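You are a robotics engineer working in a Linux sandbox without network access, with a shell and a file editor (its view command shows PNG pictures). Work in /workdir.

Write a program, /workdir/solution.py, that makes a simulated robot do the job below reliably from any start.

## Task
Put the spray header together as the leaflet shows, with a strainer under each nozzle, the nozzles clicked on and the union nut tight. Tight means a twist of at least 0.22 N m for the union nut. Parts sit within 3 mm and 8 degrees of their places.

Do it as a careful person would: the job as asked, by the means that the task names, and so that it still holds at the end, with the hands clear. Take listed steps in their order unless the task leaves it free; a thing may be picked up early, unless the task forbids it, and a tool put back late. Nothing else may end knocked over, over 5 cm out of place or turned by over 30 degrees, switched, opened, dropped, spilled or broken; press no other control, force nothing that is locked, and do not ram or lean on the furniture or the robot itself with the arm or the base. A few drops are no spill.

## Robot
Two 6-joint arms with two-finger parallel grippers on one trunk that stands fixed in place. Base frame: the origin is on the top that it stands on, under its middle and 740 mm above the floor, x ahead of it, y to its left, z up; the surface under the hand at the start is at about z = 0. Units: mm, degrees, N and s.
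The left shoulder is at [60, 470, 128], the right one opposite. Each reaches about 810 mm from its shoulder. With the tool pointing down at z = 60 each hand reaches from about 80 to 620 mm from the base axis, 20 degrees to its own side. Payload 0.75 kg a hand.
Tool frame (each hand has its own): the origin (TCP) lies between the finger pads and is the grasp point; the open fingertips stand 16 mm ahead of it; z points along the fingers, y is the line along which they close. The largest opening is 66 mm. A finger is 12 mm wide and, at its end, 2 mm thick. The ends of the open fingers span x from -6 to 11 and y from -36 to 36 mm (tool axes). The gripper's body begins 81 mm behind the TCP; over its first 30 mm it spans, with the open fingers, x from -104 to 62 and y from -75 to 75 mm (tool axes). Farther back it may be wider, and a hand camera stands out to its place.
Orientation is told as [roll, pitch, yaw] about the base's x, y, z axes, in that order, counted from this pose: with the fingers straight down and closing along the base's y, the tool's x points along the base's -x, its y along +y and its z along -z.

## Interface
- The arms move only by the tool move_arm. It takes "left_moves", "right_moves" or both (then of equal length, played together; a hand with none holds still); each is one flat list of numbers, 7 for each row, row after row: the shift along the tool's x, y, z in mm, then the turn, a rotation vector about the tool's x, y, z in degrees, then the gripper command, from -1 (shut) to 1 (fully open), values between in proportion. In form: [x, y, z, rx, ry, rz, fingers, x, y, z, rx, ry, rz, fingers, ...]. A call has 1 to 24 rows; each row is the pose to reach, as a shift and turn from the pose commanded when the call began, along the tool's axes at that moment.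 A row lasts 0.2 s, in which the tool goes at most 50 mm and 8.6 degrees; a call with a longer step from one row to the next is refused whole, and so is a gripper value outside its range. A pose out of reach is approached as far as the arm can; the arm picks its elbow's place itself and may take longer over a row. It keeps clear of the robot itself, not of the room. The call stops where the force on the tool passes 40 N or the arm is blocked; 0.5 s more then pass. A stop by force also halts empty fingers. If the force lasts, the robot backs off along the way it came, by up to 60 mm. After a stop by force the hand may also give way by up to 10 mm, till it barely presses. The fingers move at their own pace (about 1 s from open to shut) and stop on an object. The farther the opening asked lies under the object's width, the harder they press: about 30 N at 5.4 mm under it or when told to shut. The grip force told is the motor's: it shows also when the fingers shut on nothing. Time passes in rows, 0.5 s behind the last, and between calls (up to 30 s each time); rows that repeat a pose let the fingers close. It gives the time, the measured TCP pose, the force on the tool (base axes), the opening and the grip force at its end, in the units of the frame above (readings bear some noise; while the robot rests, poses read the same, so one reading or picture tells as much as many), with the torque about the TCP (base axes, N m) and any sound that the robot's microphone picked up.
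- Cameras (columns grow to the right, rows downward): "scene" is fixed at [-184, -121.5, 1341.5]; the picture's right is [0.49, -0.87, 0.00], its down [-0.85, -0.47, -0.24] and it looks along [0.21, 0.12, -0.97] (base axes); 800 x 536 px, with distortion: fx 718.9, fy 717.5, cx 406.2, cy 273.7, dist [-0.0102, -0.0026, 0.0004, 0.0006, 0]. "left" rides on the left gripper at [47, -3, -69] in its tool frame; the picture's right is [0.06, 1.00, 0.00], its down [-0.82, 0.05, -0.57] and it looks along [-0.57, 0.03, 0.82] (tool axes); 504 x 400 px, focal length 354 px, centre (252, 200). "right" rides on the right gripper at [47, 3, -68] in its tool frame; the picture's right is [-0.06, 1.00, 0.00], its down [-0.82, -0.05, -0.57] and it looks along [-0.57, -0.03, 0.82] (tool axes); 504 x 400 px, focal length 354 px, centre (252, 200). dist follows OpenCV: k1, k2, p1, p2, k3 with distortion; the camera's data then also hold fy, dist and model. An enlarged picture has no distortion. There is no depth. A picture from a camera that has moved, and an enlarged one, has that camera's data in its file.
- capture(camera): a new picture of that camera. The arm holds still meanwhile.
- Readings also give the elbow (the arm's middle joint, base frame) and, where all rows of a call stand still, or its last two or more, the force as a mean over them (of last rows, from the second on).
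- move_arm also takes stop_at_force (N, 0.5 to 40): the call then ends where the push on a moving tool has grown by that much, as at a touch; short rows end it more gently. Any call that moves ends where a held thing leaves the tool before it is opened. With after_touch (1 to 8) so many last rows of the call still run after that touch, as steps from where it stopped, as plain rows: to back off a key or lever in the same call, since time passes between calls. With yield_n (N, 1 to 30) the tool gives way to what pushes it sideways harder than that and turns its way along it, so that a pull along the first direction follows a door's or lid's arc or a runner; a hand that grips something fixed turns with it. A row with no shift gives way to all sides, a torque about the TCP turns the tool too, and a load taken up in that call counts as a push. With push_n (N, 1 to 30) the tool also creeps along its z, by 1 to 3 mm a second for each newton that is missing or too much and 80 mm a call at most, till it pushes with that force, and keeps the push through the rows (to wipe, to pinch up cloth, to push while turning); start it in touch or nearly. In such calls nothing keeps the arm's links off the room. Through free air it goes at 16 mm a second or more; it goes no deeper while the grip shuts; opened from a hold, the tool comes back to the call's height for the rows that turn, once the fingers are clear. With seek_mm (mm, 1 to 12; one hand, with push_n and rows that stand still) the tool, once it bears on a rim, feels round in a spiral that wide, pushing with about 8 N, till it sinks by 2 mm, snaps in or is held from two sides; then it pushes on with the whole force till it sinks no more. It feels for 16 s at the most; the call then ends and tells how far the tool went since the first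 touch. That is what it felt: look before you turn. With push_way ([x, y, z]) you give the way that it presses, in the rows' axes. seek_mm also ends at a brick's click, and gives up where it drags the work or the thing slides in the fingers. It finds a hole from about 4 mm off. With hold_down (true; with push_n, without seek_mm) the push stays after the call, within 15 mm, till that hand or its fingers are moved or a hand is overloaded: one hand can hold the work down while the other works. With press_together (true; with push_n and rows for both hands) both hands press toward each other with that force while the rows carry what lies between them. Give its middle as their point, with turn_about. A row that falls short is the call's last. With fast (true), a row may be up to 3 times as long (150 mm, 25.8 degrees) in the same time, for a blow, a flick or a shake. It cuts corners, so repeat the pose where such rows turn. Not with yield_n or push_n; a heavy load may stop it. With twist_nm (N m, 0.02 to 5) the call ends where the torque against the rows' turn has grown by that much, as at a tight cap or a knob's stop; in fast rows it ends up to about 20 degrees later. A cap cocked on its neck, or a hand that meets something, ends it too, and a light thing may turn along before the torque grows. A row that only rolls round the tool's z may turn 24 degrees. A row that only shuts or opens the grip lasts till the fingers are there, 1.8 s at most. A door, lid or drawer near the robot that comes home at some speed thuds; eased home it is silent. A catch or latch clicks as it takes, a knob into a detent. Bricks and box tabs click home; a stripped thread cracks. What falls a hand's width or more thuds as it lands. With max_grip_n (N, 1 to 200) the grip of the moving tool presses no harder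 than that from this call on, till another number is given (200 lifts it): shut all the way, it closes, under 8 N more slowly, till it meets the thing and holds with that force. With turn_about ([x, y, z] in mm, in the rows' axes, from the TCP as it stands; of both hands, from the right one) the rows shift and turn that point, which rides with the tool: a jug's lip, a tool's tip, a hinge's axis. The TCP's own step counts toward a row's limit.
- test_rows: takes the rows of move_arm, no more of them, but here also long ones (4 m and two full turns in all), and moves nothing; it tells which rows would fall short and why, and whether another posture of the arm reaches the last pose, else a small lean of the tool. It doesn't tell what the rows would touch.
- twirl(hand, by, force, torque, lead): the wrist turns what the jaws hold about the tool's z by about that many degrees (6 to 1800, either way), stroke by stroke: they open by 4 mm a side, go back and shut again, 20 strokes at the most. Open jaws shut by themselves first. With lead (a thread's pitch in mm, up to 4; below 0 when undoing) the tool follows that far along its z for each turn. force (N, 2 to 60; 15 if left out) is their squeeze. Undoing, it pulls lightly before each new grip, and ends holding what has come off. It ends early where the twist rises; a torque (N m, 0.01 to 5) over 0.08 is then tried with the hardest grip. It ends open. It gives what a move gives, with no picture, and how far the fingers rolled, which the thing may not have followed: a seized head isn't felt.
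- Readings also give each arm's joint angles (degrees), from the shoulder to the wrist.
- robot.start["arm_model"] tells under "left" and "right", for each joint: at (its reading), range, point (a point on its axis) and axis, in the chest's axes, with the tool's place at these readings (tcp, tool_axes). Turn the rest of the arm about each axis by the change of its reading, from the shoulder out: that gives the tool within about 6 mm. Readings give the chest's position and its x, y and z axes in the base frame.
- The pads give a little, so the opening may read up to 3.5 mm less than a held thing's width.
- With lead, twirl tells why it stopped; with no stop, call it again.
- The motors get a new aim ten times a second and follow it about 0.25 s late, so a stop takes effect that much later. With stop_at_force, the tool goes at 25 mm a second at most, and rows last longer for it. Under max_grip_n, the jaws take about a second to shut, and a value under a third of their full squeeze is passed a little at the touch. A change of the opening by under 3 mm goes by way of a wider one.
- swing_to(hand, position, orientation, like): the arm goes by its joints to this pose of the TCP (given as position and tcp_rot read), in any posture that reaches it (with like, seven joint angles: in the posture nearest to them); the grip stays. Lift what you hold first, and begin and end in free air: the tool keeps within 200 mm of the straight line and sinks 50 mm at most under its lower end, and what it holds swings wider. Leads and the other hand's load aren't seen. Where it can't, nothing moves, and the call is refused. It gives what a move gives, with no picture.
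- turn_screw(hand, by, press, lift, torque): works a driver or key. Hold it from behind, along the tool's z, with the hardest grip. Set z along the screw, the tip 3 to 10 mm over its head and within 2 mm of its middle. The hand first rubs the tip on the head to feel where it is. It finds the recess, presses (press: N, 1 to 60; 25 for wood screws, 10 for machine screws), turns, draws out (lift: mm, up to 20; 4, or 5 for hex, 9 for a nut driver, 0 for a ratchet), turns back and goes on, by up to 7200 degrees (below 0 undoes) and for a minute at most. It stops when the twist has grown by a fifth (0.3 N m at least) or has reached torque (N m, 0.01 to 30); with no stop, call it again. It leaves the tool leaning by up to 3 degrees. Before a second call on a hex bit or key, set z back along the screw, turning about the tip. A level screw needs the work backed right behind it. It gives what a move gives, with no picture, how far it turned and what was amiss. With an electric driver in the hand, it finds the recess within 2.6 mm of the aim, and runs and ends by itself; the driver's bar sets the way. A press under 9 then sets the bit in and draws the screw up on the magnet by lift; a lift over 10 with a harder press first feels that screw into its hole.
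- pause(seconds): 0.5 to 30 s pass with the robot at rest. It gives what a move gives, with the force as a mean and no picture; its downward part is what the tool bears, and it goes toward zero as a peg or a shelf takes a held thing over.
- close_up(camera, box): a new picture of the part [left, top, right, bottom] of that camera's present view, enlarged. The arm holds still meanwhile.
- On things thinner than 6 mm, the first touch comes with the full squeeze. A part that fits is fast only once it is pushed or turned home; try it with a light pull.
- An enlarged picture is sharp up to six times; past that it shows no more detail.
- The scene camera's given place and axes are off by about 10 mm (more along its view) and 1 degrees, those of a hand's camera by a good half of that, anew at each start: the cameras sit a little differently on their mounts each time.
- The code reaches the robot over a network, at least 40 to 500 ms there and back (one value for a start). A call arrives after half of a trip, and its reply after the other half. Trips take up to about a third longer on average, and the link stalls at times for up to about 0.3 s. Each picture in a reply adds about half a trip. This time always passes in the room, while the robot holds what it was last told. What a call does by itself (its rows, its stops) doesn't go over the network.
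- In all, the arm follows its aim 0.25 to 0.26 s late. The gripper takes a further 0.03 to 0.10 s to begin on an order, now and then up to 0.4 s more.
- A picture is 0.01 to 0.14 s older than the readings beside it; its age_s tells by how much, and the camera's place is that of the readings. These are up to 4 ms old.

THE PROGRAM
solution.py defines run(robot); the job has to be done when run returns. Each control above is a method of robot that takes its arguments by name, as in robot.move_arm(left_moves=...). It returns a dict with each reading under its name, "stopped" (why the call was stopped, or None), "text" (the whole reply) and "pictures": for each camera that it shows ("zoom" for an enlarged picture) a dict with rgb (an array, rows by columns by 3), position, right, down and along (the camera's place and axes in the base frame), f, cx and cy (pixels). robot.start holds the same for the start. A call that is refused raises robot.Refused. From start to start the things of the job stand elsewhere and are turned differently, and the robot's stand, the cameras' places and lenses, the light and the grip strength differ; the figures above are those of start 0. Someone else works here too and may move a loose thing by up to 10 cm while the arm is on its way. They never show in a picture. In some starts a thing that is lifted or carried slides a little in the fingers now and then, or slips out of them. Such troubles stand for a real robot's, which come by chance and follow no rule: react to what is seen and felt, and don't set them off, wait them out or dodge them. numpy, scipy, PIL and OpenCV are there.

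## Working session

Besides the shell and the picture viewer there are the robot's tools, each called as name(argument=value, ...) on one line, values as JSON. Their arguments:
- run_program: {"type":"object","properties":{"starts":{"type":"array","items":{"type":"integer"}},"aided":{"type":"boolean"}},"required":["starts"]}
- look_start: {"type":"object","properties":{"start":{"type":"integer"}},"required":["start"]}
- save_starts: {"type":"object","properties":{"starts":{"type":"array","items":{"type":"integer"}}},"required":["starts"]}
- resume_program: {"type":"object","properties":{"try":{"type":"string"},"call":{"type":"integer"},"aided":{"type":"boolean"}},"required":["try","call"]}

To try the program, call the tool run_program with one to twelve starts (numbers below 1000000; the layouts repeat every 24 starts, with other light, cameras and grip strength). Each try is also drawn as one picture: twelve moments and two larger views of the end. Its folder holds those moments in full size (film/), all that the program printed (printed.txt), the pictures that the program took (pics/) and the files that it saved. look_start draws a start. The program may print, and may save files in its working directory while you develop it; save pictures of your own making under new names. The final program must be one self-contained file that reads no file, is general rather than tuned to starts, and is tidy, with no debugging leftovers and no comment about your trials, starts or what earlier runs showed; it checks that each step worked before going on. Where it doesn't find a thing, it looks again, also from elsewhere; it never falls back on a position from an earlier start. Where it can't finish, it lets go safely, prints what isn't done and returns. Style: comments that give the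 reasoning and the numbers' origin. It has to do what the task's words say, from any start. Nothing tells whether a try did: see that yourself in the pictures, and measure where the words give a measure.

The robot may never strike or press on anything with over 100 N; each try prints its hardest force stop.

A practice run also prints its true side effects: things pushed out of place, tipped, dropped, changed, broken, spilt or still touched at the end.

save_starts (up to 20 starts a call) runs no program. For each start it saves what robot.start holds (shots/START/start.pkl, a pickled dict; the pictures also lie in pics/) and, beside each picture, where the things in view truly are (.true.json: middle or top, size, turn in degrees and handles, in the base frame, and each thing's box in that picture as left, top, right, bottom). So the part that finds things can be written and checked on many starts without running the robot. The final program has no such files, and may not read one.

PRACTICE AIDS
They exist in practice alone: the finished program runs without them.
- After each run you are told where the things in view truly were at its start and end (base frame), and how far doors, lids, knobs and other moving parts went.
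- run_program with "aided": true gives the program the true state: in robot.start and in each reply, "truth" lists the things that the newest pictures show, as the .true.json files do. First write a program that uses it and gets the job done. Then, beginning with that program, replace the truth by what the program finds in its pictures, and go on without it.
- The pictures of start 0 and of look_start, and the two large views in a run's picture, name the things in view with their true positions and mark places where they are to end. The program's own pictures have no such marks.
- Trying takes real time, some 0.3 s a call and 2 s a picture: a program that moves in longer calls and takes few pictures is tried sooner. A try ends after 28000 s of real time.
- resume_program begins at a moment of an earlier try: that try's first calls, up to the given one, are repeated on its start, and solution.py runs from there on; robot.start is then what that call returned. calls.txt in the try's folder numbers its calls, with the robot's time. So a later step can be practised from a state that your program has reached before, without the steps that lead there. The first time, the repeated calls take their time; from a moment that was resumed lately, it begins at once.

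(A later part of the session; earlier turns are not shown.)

run_program(starts=[0,5,4,8], aided=true)

```text
start 0: the program ran to its end; ended at 934 s after 633 calls; force stops 0; side effects: jet strainer is still touched; picture: runs/028_start0/film.png
truly, at the start (base frame, mm): spray header middle [203.0, 62.0, 20.0], turned -108.0 degrees; jet strainer middle [61.0, 302.0, 16.0], turned 111.0 degrees; jet strainer middle [103.0, 318.0, 16.0], turned 111.0 degrees; jet strainer middle [144.0, 333.0, 16.0], turned 111.0 degrees; jet strainer middle [185.0, 349.0, 16.0], turned 111.0 degrees; jet strainer middle [77.0, 261.0, 16.0], turned 111.0 degrees; jet strainer middle [118.0, 277.0, 16.0], turned 111.0 degrees; jet strainer middle [159.0, 292.0, 16.0], turned 111.0 degrees; jet strainer middle [200.0, 308.0, 16.0], turned 111.0 degrees; flow restrictor middle [337.0, 173.0, 14.0], turned 127.0 degrees; sealing washer middle [336.0, 129.0, 4.0], turned 87.0 degrees; hose tail middle [352.0, 63.0, 22.0], turned 94.0 degrees; red nozzle middle [148.0, -133.0, 17.0], turned 99.0 degrees; blue nozzle middle [88.0, -191.0, 17.0], turned 85.0 degrees; blue nozzle middle [33.0, -217.0, 17.0], turned 105.0 degrees; red nozzle middle [223.0, -139.0, 17.0], turned 76.0 degrees
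truly, at the end (base frame, mm): spray header middle [203.0, 62.0, 20.0], turned -108.0 degrees; jet strainer middle [144.0, 16.0, 36.0], turned 136.0 degrees; jet strainer middle [183.0, 134.0, 36.0], turned 117.0 degrees; jet strainer middle [280.0, 160.0, 36.0], turned 115.0 degrees; jet strainer middle [201.0, 187.0, 36.0], turned 91.0 degrees; jet strainer middle [76.0, 304.0, 123.0], turned 112.0 degrees; jet strainer middle [126.0, -37.0, 36.0], turned 150.0 degrees; jet strainer middle [224.0, -11.0, 36.0], turned 57.0 degrees; jet strainer middle [263.0, 107.0, 36.0], turned 66.0 degrees; hose tail middle [203.0, 62.0, 70.0], turned -166.0 degrees; red nozzle middle [148.0, -133.0, 17.0], turned 99.0 degrees; blue nozzle middle [88.0, -191.0, 17.0], turned 85.0 degrees; blue nozzle middle [33.0, -217.0, 17.0], turned 105.0 degrees; red nozzle middle [223.0, -139.0, 17.0], turned 76.0 degrees; red nozzle middle [30.0, -126.0, 17.0], turned 102.0 degrees; blue nozzle middle [310.0, -230.0, 17.0], turned 74.0 degrees
] TROUBLE there is no room to put the strainer down []
Trouble: there is no room to put the strainer down.
[633 934] TROUBLE there is no room to put the strainer down []
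Trouble: there is no room to put the strainer down.
[633 934] TROUBLE there is no room to put the strainer down []
Trouble: there is no room to put the strainer down.
[633 934] TROUBLE there is no room to put the strainer down []
Trouble: there is no room to put the strainer down.
[633 934] TROUBLE there is no room to put the strainer down []
Trouble: there is no room to put the strainer down.
[633 934] TROUBLE there is no room to put the strainer down []
Trouble: there is no room to put the strainer down.
Traceback (most recent call last):
  File "solution.py", line 1412, in run
    b.work(); b.free_hands(); note('UNDONE',b.undone())
              ~~~~~~~~~~~~^^
  File "solution.py", line 1320, in free_hands
    self.put(arm)
    ~~~~~~~~^^^^^
  File "solution.py", line 1157, in put
    raise Trouble(f"there is no room to put the {grip.kind.name} down")
<run_path>.Trouble: there is no room to put the strainer down
.
.
.
.
.
.
.
.
.
.
.
.
.
.
.
.
.
.
.
.
.
.
.
.
.
.
.
.
.
.
.
.
.
.
.
.
.
.
.
.
.
.
.
.
.
.
.
.
.
.
.
.
.
.
.
.
.
.
.
.
.
.
.
.
.
.
.
.
.
.
.
.
.
.
.
.
.
.
.
.
.
.
.
.
.
.
.
.
.
.
.
.
.
.
.
.
.
.
.
.
.
.
.
.
.
.
.
.
.
.
.
.
.
.
.
.
.
.
.
.
.
.
.
.
.
.
.
.
.
.
.
.
.
.
.
.
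.
.
.
.
.
.
.
.
.
.
.
.
.
.
.
.
.
.
.
.
.
.
.
.
.
.
.
.
.
.
.
.
.
.
.
.
.
.
.
.
.
.
.
.
.
.
.
.
.
.
.
.
.
.
.
.
.
.
.
.
.
.
.
.
.
.
.
.
.
.
.
.
.
.
.
.
.
.
.
.
.
.
.
.
.
.
.
.
.
.
.
.
.
.
.
.
.
.
.
.
.
.
.
.
.
.
.
.
.
.
.
.
.
.
.
.
.
.
.
.
.
.
.
.
.
.
.
.
.
.
.
.
.
.
.
.
.
.
.
.
.
.
.
.
.
.
.
.
.
.
.
.
.
.
.
.
.
.
.
.
.
.
.
.
.
.
.
.
.
.
.
.
.
.
.
.
.
.
.
.
.
.
.
.
.
.
.
.
.
.
.
.
.
.
.
.
.
.
.
.
.
.
.
.
.
.
.
.
.
.
.
.
.
.
.
.
.
.
.
.
.
.
.
.
.
.
.
.
.
.
.
.
.
.
.
.
.
.
.
.
.
.
.
.
.
.
.
.
.
.
.
.
.
.
.
.
.
.
.
.
.
.
.
.
.
.
.
.
.
.
.
.
.
.
.
.
.
.
.
.
.
.
.
.
.
.
.
.
.
.
.
.
.
.
.
.
.
.
.
.
.
.
.
.
.
.
.
.
.
.
.
.
.
.
.
.
.
.
.
.
.
.
.
.
.
.
.
.
.
.
.
.
.
.
.
.
.
.
.
.
.
.
.
.
.
.
.
.
.
.
.
.
.
.
.
.
.
.
.
.
.
.
.
.
.
.
.
.
.
.
.
.
.
.
.
.
.
.
.
.
.
.
.
.
.
.
.
.
.
.
.
.
.
.
.
.
.
.
.
.
.
.
.
.
.
.
.
.
.
.
.
.
.
.
.
.
.
.
.
.
.
.
.
.
.
.
.
.
.
.
.
.
.
.
.
.
.
.
.
.
.
.
.
.
.
.
.
.
.
.
.
.
.
.
.
.
.
.
.
.
.
.
.
.
.
.
.
.
.
.
.
.
.
.
.
.
.
.
.
.
.
.
.
.
.
.
.
.
.
.
.
.
.
.
.
.
.
.
.
.
.
.
.
.
.
.
.
.
.
.
.
.
.
.
.
.
.
.
.
.
.
.
.
.
.
.
.
.
.
.
.
.
.
.
.
.
.
.
.
.
.
.
.
.
.
.
.
.
.
.
.
.
.
.
.
.
.
.
.
.
.
.
.
.

start 5: the program ran to its end; ended at 1172 s after 704 calls; force stops 0; side effects: none; picture: runs/028_start5/film.png
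truly, at the start (base frame, mm): spray header middle [237.0, 103.0, 20.0], turned -92.0 degrees; jet strainer middle [141.0, 382.0, 16.0], turned 82.0 degrees; jet strainer middle [185.0, 376.0, 16.0], turned 82.0 degrees; jet strainer middle [228.0, 370.0, 16.0], turned 82.0 degrees; jet strainer middle [272.0, 363.0, 16.0], turned 82.0 degrees; jet strainer middle [135.0, 339.0, 16.0], turned 82.0 degrees; jet strainer middle [178.0, 332.0, 16.0], turned 82.0 degrees; jet strainer middle [222.0, 326.0, 16.0], turned 82.0 degrees; jet strainer middle [266.0, 320.0, 16.0], turned 82.0 degrees; flow restrictor middle [357.0, 196.0, 14.0], turned 98.0 degrees; sealing washer middle [343.0, 145.0, 4.0], turned 63.0 degrees; hose tail middle [336.0, 30.0, 22.0], turned 95.0 degrees; red nozzle middle [82.0, -139.0, 17.0], turned 98.0 degrees; blue nozzle middle [140.0, -66.0, 17.0], turned 72.0 degrees; blue nozzle middle [156.0, -243.0, 17.0], turned 85.0 degrees; red nozzle middle [210.0, -147.0, 17.0], turned 121.0 degrees
truly, at the end (base frame, mm): spray header middle [237.0, 103.0, 20.0], turned -92.0 degrees; jet strainer middle [134.0, 388.0, 16.0], turned 82.0 degrees; jet strainer middle [191.0, -14.0, 36.0], turned 47.0 degrees; flow restrictor middle [237.0, 103.0, 38.0], turned -148.0 degrees; hose tail middle [237.0, 102.0, 70.0], turned 119.0 degrees; red nozzle middle [284.0, 219.0, 41.0], turned 139.0 degrees; blue nozzle middle [198.0, 166.0, 41.0], turned 102.0 degrees; blue nozzle middle [276.0, 39.0, 41.0], turned 86.0 degrees; red nozzle middle [190.0, -13.0, 41.0], turned 137.0 degrees; red nozzle middle [146.0, -184.0, 17.0], turned 98.0 degrees; blue nozzle middle [282.0, 162.0, 42.0], turned -152.0 degrees; blue nozzle middle [193.0, 43.0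, 41.0], turned 45.0 degrees; red nozzle middle [200.0, 222.0, 41.0], turned 124.0 degrees; union nut middle [237.0, 103.0, 53.0], turned 149.0 degrees; spout tube middle [310.0, 595.0, 68.0], turned 0.0 degrees; plunger knob middle [290.0, 515.0, 12.0], turned 90.0 degrees
ss [ 0.24 -3.5  10.42] 6.5 False
[664 1075]   press [ 0.68 -0.52  6.65] 5.7 False
[665 1076]   press [ 0.79 -0.71  4.64] 7.9 False
[666 1077]   press [ 0.47 -0.11  3.12] 8.8 False
[667 1078]   press [0.45 1.   1.79] 10.2 False
[668 1080]   press [ 0.65  0.98 -0.1 ] 7.8 False
[669 1081]   press [ 0.63  0.73 -1.81] 8.7 True
[669 1081]   seat -1.81 True [('red nozzle', [190.0, -13.0, 41.0], 0, [24.0, 57.0], 137.0)]
[672 1084]   fitted 0.82 [('red nozzle', [190.0, -13.0, 41.0], 0, [24.0, 57.0], 137.0)]
[685 1116] inspect 0 0 {0: 0.84, 1: 0.16}
[685 1116] inspect 1 2 {1: 0.0, 2: 0.86}
[685 1116] inspect 2 2 {1: 0.0, 2: 0.83}
[685 1116] inspect 3 2 {1: 0.0, 2: 0.85}
[685 1116] inspect 4 2 {1: 0.0, 2: 0.68}
[685 1116] inspect 5 2 {1: 0.0, 2: 0.82}
[685 1116] inspect 6 2 {1: 0.0, 2: 0.81}
[685 1116] inspect 7 2 {1: 0.0, 2: 0.86}
[685 1116] inspect 8 3 {2: 0.13, 3: 0.44, 4: 0.49}
[703 1153] union nut []
[703 1153] red nozzle [(145, -182, 0, 0.9), (282, 515, 0, 0.56)]
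[703 1153] strainer []
[704 1171] UNDONE ['1 x union nut not fitted', '1 x strainer not fitted', '1 x red nozzle not fitted']
.
.
.
.
.
.
.
.
.
.
.
.
.
.
.
.
.
.
.
.
.
.
.
.
.
.
.
.
.
.
.
.
.
.
.
.
.
.
.
.
.
.
.
.
.
.
.
.
.
.
.
.
.
.
.
.
.
.
.
.
.
.
.
.
.
.
.
.
.
.
.
.
.
.
.
.
.
.
.
.
.
.
.
.
.
.
.
.
.
.
.
.
.
.
.
.
.
.
.
.
.
.
.
.
.
.
.
.
.
.
.
.
.
.
.
.
.
.
.
.
.
.
.
.
.
.
.
.
.
.
.
.
.
.
.
.
.
.
.
.
.
.
.
.
.
.
.
.
.
.
.
.
.
.
.
.
.
.
.
.
.
.
.
.
.
.
.
.
.
.
.
.
.
.
.
.
.
.
.
.
.
.
.
.
.
.
.
.
.
.
.
.
.
.
.
.
.
.
.
.
.
.
.
.
.
.
.
.
.
.
.
.
.
.
.
.
.
.
.
.
.
.
.
.
.
.
.
.
.
.
.
.
.
.
.
.
.
.
.
.
.
.
.
.
.
.
.
.
.
.
.
.
.
.
.
.
.
.
.
.
.
.
.
.
.
.
.
.
.
.
.
.
.
.
.
.
.
.
.
.
.
.
.
.
.
.
.
.
.
.
.
.
.
.
.
.
.
.
.
.
.
.
.
.
.
.
.
.
.
.
.
.
.
.
.
.
.
.
.
.
.
.
.
.
.
.
.
.
.
.
.
.
.
.
.
.
.
.
.
.
.
.
.
.
.
.
.
.
.
.
.
.
.
.
.
.
.
.
.
.
.
.
.
.
.
.
.
.
.
.
.
.
.
.
.
.
.
.
.
.
.
.
.
.
.
.
.
.
.
.
.
.
.
.
.
.
.
.
.
.
.
.
.
.
.
.
.
.
.
.
.
.
.
.
.
.
.
.
.
.
.
.
.
.
.
.
.
.
.
.
.
.
.
.
.
.
.
.
.
.
.
.
.
.
.
.
.
.
.
.
.
.
.
.
.
.
.
.
.
.
.
.
.
.
.
.
.
.
.
.
.
.
.
.
.
.
.
.
.
.
.
.
.
.
.
.
.
.
.
.
.
.
.
.
.
.
.
.
.
.
.
.
.
.
.
.
.
.
.
.
.
.
.
.
.
.
.
.
.
.
.
.
.
.
.
.
.
.
.
.
.
.
.
.
.
.
.
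.
.
.
.
.
.
.
.
.
.
.
.
.
.
.
.
.
.
.
.
.
.
.
.
.
.
.
.
.
.
.
.
.
.
.
.
.
.
.
.
.
.
.
.
.
.
.
.
.
.
.
.
.
.
.
.
.
.
.
.
.
.
.
.
.
.
.
.
.
.
.
.
.
.
.
.
.
.
.
.
.
.
.
.
.
.
.
.
.
.
.
.
.
.
.
.
.
.
.
.
.
.
.
.
.
.
.
.
.
.
.
.
.
.
.
.
.
.
.
.
.
.
.
.
.
.
.
.
.
.
.
.
.
.
.
.
.
.
.
.
.
.
.
.
.
.
.
.
.
.
.
.
.
.
.
.
.
.
.
.
.
.
.

start 4: the program ran to its end; ended at 966 s after 565 calls; force stops 0; side effects: none; picture: runs/028_start4/film.png
truly, at the start (base frame, mm): spray header middle [193.0, -113.0, 20.0], turned -67.0 degrees; jet strainer middle [78.0, 152.0, 16.0], turned 117.0 degrees; jet strainer middle [118.0, 171.0, 16.0], turned 117.0 degrees; jet strainer middle [157.0, 191.0, 16.0], turned 117.0 degrees; jet strainer middle [196.0, 211.0, 16.0], turned 117.0 degrees; jet strainer middle [98.0, 112.0, 16.0], turned 117.0 degrees; jet strainer middle [138.0, 132.0, 16.0], turned 117.0 degrees; jet strainer middle [177.0, 152.0, 16.0], turned 117.0 degrees; jet strainer middle [216.0, 172.0, 16.0], turned 117.0 degrees; flow restrictor middle [354.0, -29.0, 14.0], turned 75.0 degrees; sealing washer middle [339.0, -83.0, 4.0], turned 104.0 degrees; hose tail middle [340.0, -150.0, 22.0], turned 83.0 degrees; red nozzle middle [144.0, -300.0, 17.0], turned 79.0 degrees; blue nozzle middle [213.0, -387.0, 17.0], turned 91.0 degrees; blue nozzle middle [82.0, -338.0, 17.0], turned 119.0 degrees; red nozzle middle [230.0, -328.0, 17.0], turned 91.0 degrees
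truly, at the end (base frame, mm): spray header middle [193.0, -113.0, 20.0], turned -67.0 degrees; jet strainer middle [199.0, -238.0, 36.0], turned 110.0 degrees; jet strainer middle [178.0, -187.0, 36.0], turned 144.0 degrees; flow restrictor middle [193.0, -114.0, 38.0], turned -12.0 degrees; sealing washer middle [329.0, -33.0, 4.0], turned 105.0 degrees; hose tail middle [340.0, -150.0, 22.0], turned 83.0 degrees; red nozzle middle [109.0, -21.0, 41.0], turned 104.0 degrees; blue nozzle middle [256.0, -155.0, 41.0], turned 107.0 degrees; blue nozzle middle [130.0, -72.0, 41.0], turned 117.0 degrees; red nozzle middle [199.0, -239.0, 41.0], turned 110.0 degrees; red nozzle middle [187.0, 12.0, 41.0], turned 51.0 degrees; blue nozzle middle [340.0, -443.0, 17.0], turned 88.0 degrees; blue nozzle middle [208.0, -40.0, 41.0], turned 2.0 degrees; red nozzle middle [277.0, -206.0, 42.0], turned 174.0 degrees; union nut middle [349.0, -237.0, 10.0], turned 91.0 degrees; spout tube middle [310.0, 395.0, 68.0], turned 0.0 degrees
 [ 0.93  0.22 10.15] 2.2 False
[525 845]   press [0.69 0.34 7.27] 3.3 False
[526 846]   press [0.63 0.31 5.14] 6.9 False
[527 848]   press [0.46 0.38 2.68] 6.8 False
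[528 849]   press [ 0.61  0.22 -0.02] 7.8 True
[528 849]   seat -0.02 True [('red nozzle', [199.0, -239.0, 41.0], 1, [24.0, 57.0], 110.0)]
[531 852]   fitted 0.82 [('red nozzle', [199.0, -239.0, 41.0], 1, [24.0, 57.0], 110.0)]
[547 899] inspect 0 2 {1: 0.0, 2: 0.78}
[547 899] inspect 1 2 {1: 0.0, 2: 0.86}
[547 899] inspect 2 2 {1: 0.0, 2: 0.73}
[547 899] inspect 3 1 {0: 0.72, 1: 0.0, 2: 0.0}
[547 899] inspect 4 2 {1: 0.0, 2: 0.82}
[547 899] inspect 5 2 {1: 0.0, 2: 0.84}
[547 899] inspect 6 2 {1: 0.0, 2: 0.77}
[547 899] inspect 7 2 {1: 0.0, 2: 0.0}
[547 899] inspect 8 1 {0: 0.6, 1: 0.83, 2: 0.07}
[564 933] union nut [(348, -244, 0, 0.72)]
[564 933] blue nozzle []
[564 933] hose tail [(342, -158, 0, 0.83), (230, 313, 0, 0.57)]
[564 933] washer []
[564 933] strainer []
[565 966] UNDONE ['1 x washer not fitted', '1 x hose tail not fitted', '1 x union nut not fitted', '1 x strainer not fitted', '1 x blue nozzle not fitted']
.
.
.
.
.
.
.
.
.
.
.
.
.
.
.
.
.
.
.
.
.
.
.
.
.
.
.
.
.
.
.
.
.
.
.
.
.
.
.
.
.
.
.
.
.
.
.
.
.
.
.
.
.
.
.
.
.
.
.
.
.
.
.
.
.
.
.
.
.
.
.
.
.
.
.
.
.
.
.
.
.
.
.
.
.
.
.
.
.
.
.
.
.
.
.
.
.
.
.
.
.
.
.
.
.
.
.
.
.
.
.
.
.
.
.
.
.
.
.
.
.
.
.
.
.
.
.
.
.
.
.
.
.
.
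.
.
.
.
.
.
.
.
.
.
.
.
.
.
.
.
.
.
.
.
.
.
.
.
.
.
.
.
.
.
.
.
.
.
.
.
.
.
.
.
.
.
.
.
.
.
.
.
.
.
.
.
.
.
.
.
.
.
.
.
.
.
.
.
.
.
.
.
.
.
.
.
.
.
.
.
.
.
.
.
.
.
.
.
.
.
.
.
.
.
.
.
.
.
.
.
.
.
.
.
.
.
.
.
.
.
.
.
.
.
.
.
.
.
.
.
.
.
.
.
.
.
.
.
.
.
.
.
.
.
.
.
.
.
.
.
.
.
.
.
.
.
.
.
.
.
.
.
.
.
.
.
.
.
.
.
.
.
.
.
.
.
.
.
.
.
.
.
.
.
.
.
.
.
.
.
.
.
.
.
.
.
.
.
.
.
.
.
.
.
.
.
.
.
.
.
.
.
.
.
.
.
.
.
.
.
.
.
.
.
.
.
.
.
.
.
.
.
.
.
.
.
.
.
.
.
.
.
.
.
.
.
.
.
.
.
.
.
.
.
.
.
.
.
.
.
.
.
.
.
.
.
.
.
.
.
.
.
.
.
.
.
.
.
.
.
.
.
.
.
.
.
.
.
.
.
.
.
.
.
.
.
.
.
.
.
.
.
.
.
.
.
.
.
.
.
.
.
.
.
.
.
.
.
.
.
.
.
.
.
.
.
.
.
.
.
.
.
.
.
.
.
.
.
.
.
.
.
.
.
.
.
.
.
.
.
.
.
.
.
.
.
.
.
.
.
.
.
.
.
.
.
.
.
.
.
.
.
.
.
.
.
.
.
.
.
.
.
.
.
.
.
.
.
.
.
.
.
.
.
.
.
.
.
.
.
.
.
.
.
.
.
.
.
.
.
.
.
.
.
.
.
.
.
.
.
.
.
.
.
.
.
.
.
.
.
.
.
.
.
.
.
.
.
.
.
.
.
.
.
.
.
.
.
.
.
.
.
.
.
.
.
.
.
.
.
.
.
.
.
.
.
.
.
.
.
.
.
.
.
.
.
.
.
.
.
.
.
.
.
.
.
.
.
.
.
.
.
.
.
.
.
.
.
.
.
.
.
.
.
.
.
.
.
.
.
.
.
.
.
.
.
.
.
.
.
.
.
.
.
.
.
.
.
.
.
.
.
.
.
.
.
.
.
.
.
.
.
.
.
.
.
.
.
.
.
.
.
.
.
.
.
.
.
.
.
.
.
.
.
.
.
.
.
.
.
.
.
.
.
.
.
.
.
.
.

start 8: the program ran to its end; ended at 1419 s after 861 calls; force stops 1, the hardest at 50 N; side effects: none; picture: runs/028_start8/film.png
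truly, at the start (base frame, mm): spray header middle [203.0, 102.0, 20.0], turned -109.0 degrees; jet strainer middle [234.0, 359.0, 16.0], turned 103.0 degrees; jet strainer middle [277.0, 368.0, 16.0], turned 103.0 degrees; jet strainer middle [320.0, 378.0, 16.0], turned 103.0 degrees; jet strainer middle [363.0, 387.0, 16.0], turned 103.0 degrees; jet strainer middle [244.0, 316.0, 16.0], turned 103.0 degrees; jet strainer middle [287.0, 325.0, 16.0], turned 103.0 degrees; jet strainer middle [330.0, 335.0, 16.0], turned 103.0 degrees; jet strainer middle [373.0, 345.0, 16.0], turned 103.0 degrees; flow restrictor middle [329.0, 179.0, 14.0], turned 98.0 degrees; sealing washer middle [346.0, 111.0, 4.0], turned 89.0 degrees; hose tail middle [343.0, 59.0, 22.0], turned 78.0 degrees; blue nozzle middle [322.0, -158.0, 17.0], turned 107.0 degrees; blue nozzle middle [121.0, -265.0, 17.0], turned 108.0 degrees; red nozzle middle [132.0, -187.0, 17.0], turned 63.0 degrees; blue nozzle middle [205.0, -214.0, 17.0], turned 63.0 degrees
truly, at the end (base frame, mm): spray header middle [197.0, 154.0, 20.0], turned -96.0 degrees; jet strainer middle [227.0, 32.0, 36.0], turned 82.0 degrees; hose tail middle [196.0, 154.0, 69.0], turned 110.0 degrees; red nozzle middle [166.0, 275.0, 41.0], turned 38.0 degrees; blue nozzle middle [161.0, 219.0, 41.0], turned 148.0 degrees; blue nozzle middle [234.0, 89.0, 43.0], turned 167.0 degrees; red nozzle middle [250.0, 267.0, 41.0], turned 124.0 degrees; red nozzle middle [227.0, 32.0, 41.0], turned 66.0 degrees; blue nozzle middle [244.0, 211.0, 41.0], turned -105.0 degrees; blue nozzle middle [148.0, 95.0, 43.0], turned 24.0 degrees; red nozzle middle [143.0, 40.0, 41.0], turned 144.0 degrees; union nut middle [197.0, 154.0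, 47.0], turned 97.0 degrees; strainer block middle [292.0, 358.0, 7.0], turned -77.0 degrees; spout tube middle [310.0, 595.0, 68.0], turned 0.0 degrees; plunger knob middle [290.0, 515.0, 12.0], turned 90.0 degrees; portion collar middle [220.0, 515.0, 5.0], turned 90.0 degrees
s now the measured one.
[819 1344] inspect 0 2 {1: 0.0, 2: 0.75}
[819 1344] inspect 1 2 {1: 0.0, 2: 0.78}
[819 1344] inspect 2 2 {1: 0.0, 2: 0.64}
[819 1344] inspect 3 2 {1: 0.0, 2: 0.72}
[819 1344] inspect 4 2 {1: 0.0, 2: 0.74}
[819 1344] inspect 5 2 {1: 0.0, 2: 0.79}
[819 1344] inspect 6 2 {1: 0.0, 2: 0.76}
[819 1344] inspect 7 2 {1: 0.0, 2: 0.86}
[819 1344] inspect 8 4 {3: 0.54, 4: 0.48}
[839 1384] nut left 84.1 -215.9 0.64 [200.88 151.83  48.  ]
[848 1396]   stroke 4.35 [-0.47 -1.34 -1.51  0.09  0.34 -3.92] -0.17 42.3 True stopped in row 2 (left hand): the torque grew by the amount asked; the commanded pose is now the measured one
[850 1398]   pull 6.36 0.63
[853 1401]   tight 6.36 37.2 0.48 []
[860 1415] inspect 0 2 {1: 0.0, 2: 0.75}
[860 1415] inspect 1 2 {1: 0.0, 2: 0.76}
[860 1415] inspect 2 2 {1: 0.0, 2: 0.66}
[860 1415] inspect 3 2 {1: 0.0, 2: 0.77}
[860 1415] inspect 4 2 {1: 0.0, 2: 0.74}
[860 1415] inspect 5 2 {1: 0.0, 2: 0.78}
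[860 1415] inspect 6 2 {1: 0.0, 2: 0.77}
[860 1415] inspect 7 2 {1: 0.0, 2: 0.87}
[860 1415] inspect 8 4 {3: 0.53, 4: 0.49}
[861 1419] UNDONE []
.
.
.
.
.
.
.
.
.
.
.
.
.
.
.
.
.
.
.
.
.
.
.
.
.
.
.
.
.
.
.
.
.
.
.
.
.
.
.
.
.
.
.
.
.
.
.
.
.
.
.
.
.
.
.
.
.
.
.
.
.
.
.
.
.
.
.
.
.
.
.
.
.
.
.
.
.
.
.
.
.
.
.
.
.
.
.
.
.
.
.
.
.
.
.
.
.
.
.
.
.
.
.
.
.
.
.
.
.
.
.
.
.
.
.
.
.
.
.
.
.
.
.
.
.
.
.
.
.
.
.
.
.
.
.
.
.
.
.
.
.
.
.
.
.
.
.
.
.
.
.
.
.
.
.
.
.
.
.
.
.
.
.
.
.
.
.
.
.
.
.
.
.
.
.
.
.
.
.
.
.
.
.
.
.
.
.
.
.
.
.
.
.
.
.
.
.
.
.
.
.
.
.
.
.
.
.
.
.
.
.
.
.
.
.
.
.
.
.
.
.
.
.
.
.
.
.
.
.
.
.
.
.
.
.
.
.
.
.
.
.
.
.
.
.
.
.
.
.
.
.
.
.
.
.
.
.
.
.
.
.
.
.
.
.
.
.
.
.
.
.
.
.
.
.
.
.
.
.
.
.
.
.
.
.
.
.
.
.
.
.
.
.
.
.
.
.
.
.
.
.
.
.
.
.
.
.
.
.
.
.
.
.
.
.
.
.
.
.
.
.
.
.
.
.
.
.
.
.
.
.
.
.
.
.
.
.
.
.
.
.
.
.
.
.
.
.
.
.
.
.
.
.
.
.
.
.
.
.
.
.
.
.
.
.
.
.
.
.
.
.
.
.
.
.
.
.
.
.
.
.
.
.
.
.
.
.
.
.
.
.
.
.
.
.
.
.
.
.
.
.
.
.
.
.
.
.
.
.
.
.
.
.
.
.
.
.
.
.
.
.
.
.
.
.
.
.
.
.
.
.
.
.
.
.
.
.
.
.
.
.
.
.
.
.
.
.
.
.
.
.
.
.
.
.
.
.
.
.
.
.
.
.
.
.
.
.
.
.
.
.
.
.
.
.
.
.
.
.
.
.
.
.
.
.
.
.
.
.
.
.
.
.
.
.
.
.
.
.
.
.
.
.
.
.
.
.
.
.
.
.
.
.
.
.
.
.
.
.
.
.
.
.
.
.
.
.
.
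.
.
.
.
.
.
.
.
.
.
.
.
.
.
.
.
.
.
.
.
.
.
.
.
.
.
.
.
.
.
.
.
.
.
.
.
.
.
.
.
.
.
.
.
.
.
.
.
.
.
.
.
.
.
.
.
.
.
.
.
.
.
.
.
.
.
.
.
.
.
.
.
.
.
.
.
.
.
.
.
.
.
.
.
.
.
.
.
.
.
.
.
.
.
.
.
.
.
.
.
.
.
.
.
.
.
.
.
.
.
.
.
.
.
.
.
.
.
.
.
.
.
.
.
.
.
.
.
.
.
.
.
.
.
.
.
.
.
.
.
.
.
.
.
.
.
.
.
.
.
.
.
.
.
.
.
.
.
.
.
.
.
.
.
.
.
.
.
.
.
.
.
```

```bash
cd /workdir && ls && wc -l src/*.py dev/q1.py mk.py && cat dev/q1.py && cat mk.py && cat dev/dbg.py
```

```text
dev
ed.py
mk.py
pics
runs
shots
solution.py
src
src_old
start0
tmp
tools_montage.py
  284 src/a_base.py
  307 src/b_view.py
  136 src/c_cal.py
  134 src/d_find.py
  132 src/e_world.py
  111 src/f_plan.py
  252 src/g_job.py
   12 dev/q1.py
    8 mk.py
 1376 total
def run(robot):
    r,b=begin(robot,Job)
    try:
        if 'STATE' in globals():
            b.begun=True
            try:
                while step:=b.next_step(): step(); mark(b)
            except Trouble as t: note('TROUBLE',t)
        b.work(); b.free_hands(); note('UNDONE',b.undone())
    except Exception: traceback.print_exc()
    finally:
        r.save(); print('.\n'*700)
# usage: mk.py experiment.py [run call]  -> builds solution.py for practice
import sys,glob,pickle,base64
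s=''.join(open(f).read() for f in sorted(glob.glob('src/*.py')))+open('dev/dbg.py').read()+open(sys.argv[1]).read()
if len(sys.argv)>2:
    S=pickle.load(open(f'runs/{sys.argv[2]}/states.pkl','rb'))
    if len(sys.argv)==3: print(list(S)); sys.exit()
    s+='\nSTATE=%r\n'%base64.b64encode(S[int(sys.argv[3])])
open('solution.py','w').write(s); compile(s,'solution.py','exec')

import time,pickle,base64,zlib,traceback
np.set_printoptions(precision=2,suppress=True,linewidth=200)
SPY=[]
def note(*a): print('[%d %.0f]'%(SPY[0].n,SPY[0].t) if SPY else '',*[round(float(x),2) if isinstance(x,(float,np.floating)) else x for x in a],flush=True)
def mark(b): SPY[0].mark(b)
def true(name=None,near=None):
    T=[t for t in SPY[0].truth or [] if name is None or name in t['name']]
    if near is not None: T=sorted(T,key=lambda t:span(t['centre'],near))[:1]
    return [(t['name'],t['centre'],t['tilt'],t['foot_top_z'],t['yaw']) for t in T]
class Spy:
    def __init__(s,robot,state=None):
        s.r=robot; s.start=state['start'] if state else robot.start; [p.setdefault('rgb',np.zeros((2,2,3),np.uint8)) for p in s.start['pictures'].values()]; s.Refused=robot.Refused; s.log=[('start',{},s.slim(s.start))]; s.n=state['n'] if state else 0; s.truth=robot.start.get('truth'); s.t=0; SPY.append(s); s.arms=[]; s.bench=None; s.states={}
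    def slim(s,o):
        d={a:b for a,b in o.items() if a not in('pictures',)}
        d['pictures']={c:{a:(b if a!='rgb' else cv2.imencode('.png',b)[1]) for a,b in p.items()} for c,p in o.get('pictures',{}).items()}
        if d['pictures']: d['cal']={a.hand:(a.errors.copy(),a.width) for a in getattr(s,'arms',[])}
        d['n']=s.__dict__.get('n',0)
        return d
    def __getattr__(s,name):
        if name=='arms': return []
        def f(**k):
            t0=time.time(); o=getattr(s.r,name)(**k); s.n+=1; t1=time.time(); d=s.slim(o); d['wall']=(t0,t1,time.process_time(),list(o.get('pictures',{})))
            if name=='move_arm': d['pictures']={}
            s.log.append((name,k,d)); s.truth=o.get('truth',s.truth); s.t=o.get('time',s.t)
            return o
        return f
    def mark(s,b):
        st={k:v for k,v in s.start.items() if k not in('pictures','truth')}; st['pictures']={c:{a:x for a,x in p.items() if a!='rgb'} for c,p in s.start['pictures'].items()}
        s.states[s.n]=zlib.compress(pickle.dumps(dict(n=s.n,start=st,arms=[(a.errors,a.pull,a.opening,a.q) for a in s.arms],header=b.header,back=b.back,extra={k:v for k,v in b.__dict__.items() if k in('level','fast','taken','relayed','begun')},parts=[(KINDS.index(p.kind),{k:v for k,v in p.__dict__.items() if k!='kind'}) for p in b.parts])))
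    def save(s): pickle.dump(s.log,open('log.pkl','wb')); pickle.dump(s.states,open('states.pkl','wb'))
def begin(robot,cls=None):
    cls=cls or Bench
    state=pickle.loads(zlib.decompress(base64.b64decode(STATE))) if 'STATE' in globals() else None
    r=Spy(robot,state)
    if state:
        for p in r.start['pictures'].values(): p['rgb']=np.zeros((2,2,3),np.uint8)
    arms=r.arms=[Arm(r,h) for h in('left','right')]
    if state:
        o=robot.pause(seconds=0.5); r.n+=1
        for a,x in zip(arms,state['arms']): a.errors,a.pull,a.opening,a.q=x; a.take(o)
        b=cls(arms,state['header']); b.back=state['back']; b.__dict__.update(state.get('extra',{}))
        for k,d in state['parts']: p=Part(KINDS[k],None); p.__dict__.update(d); b.parts.append(p)
    else:
        for a in arms: withdraw(a)
        b=cls(arms,calibrate(arms))
    return r,b
```

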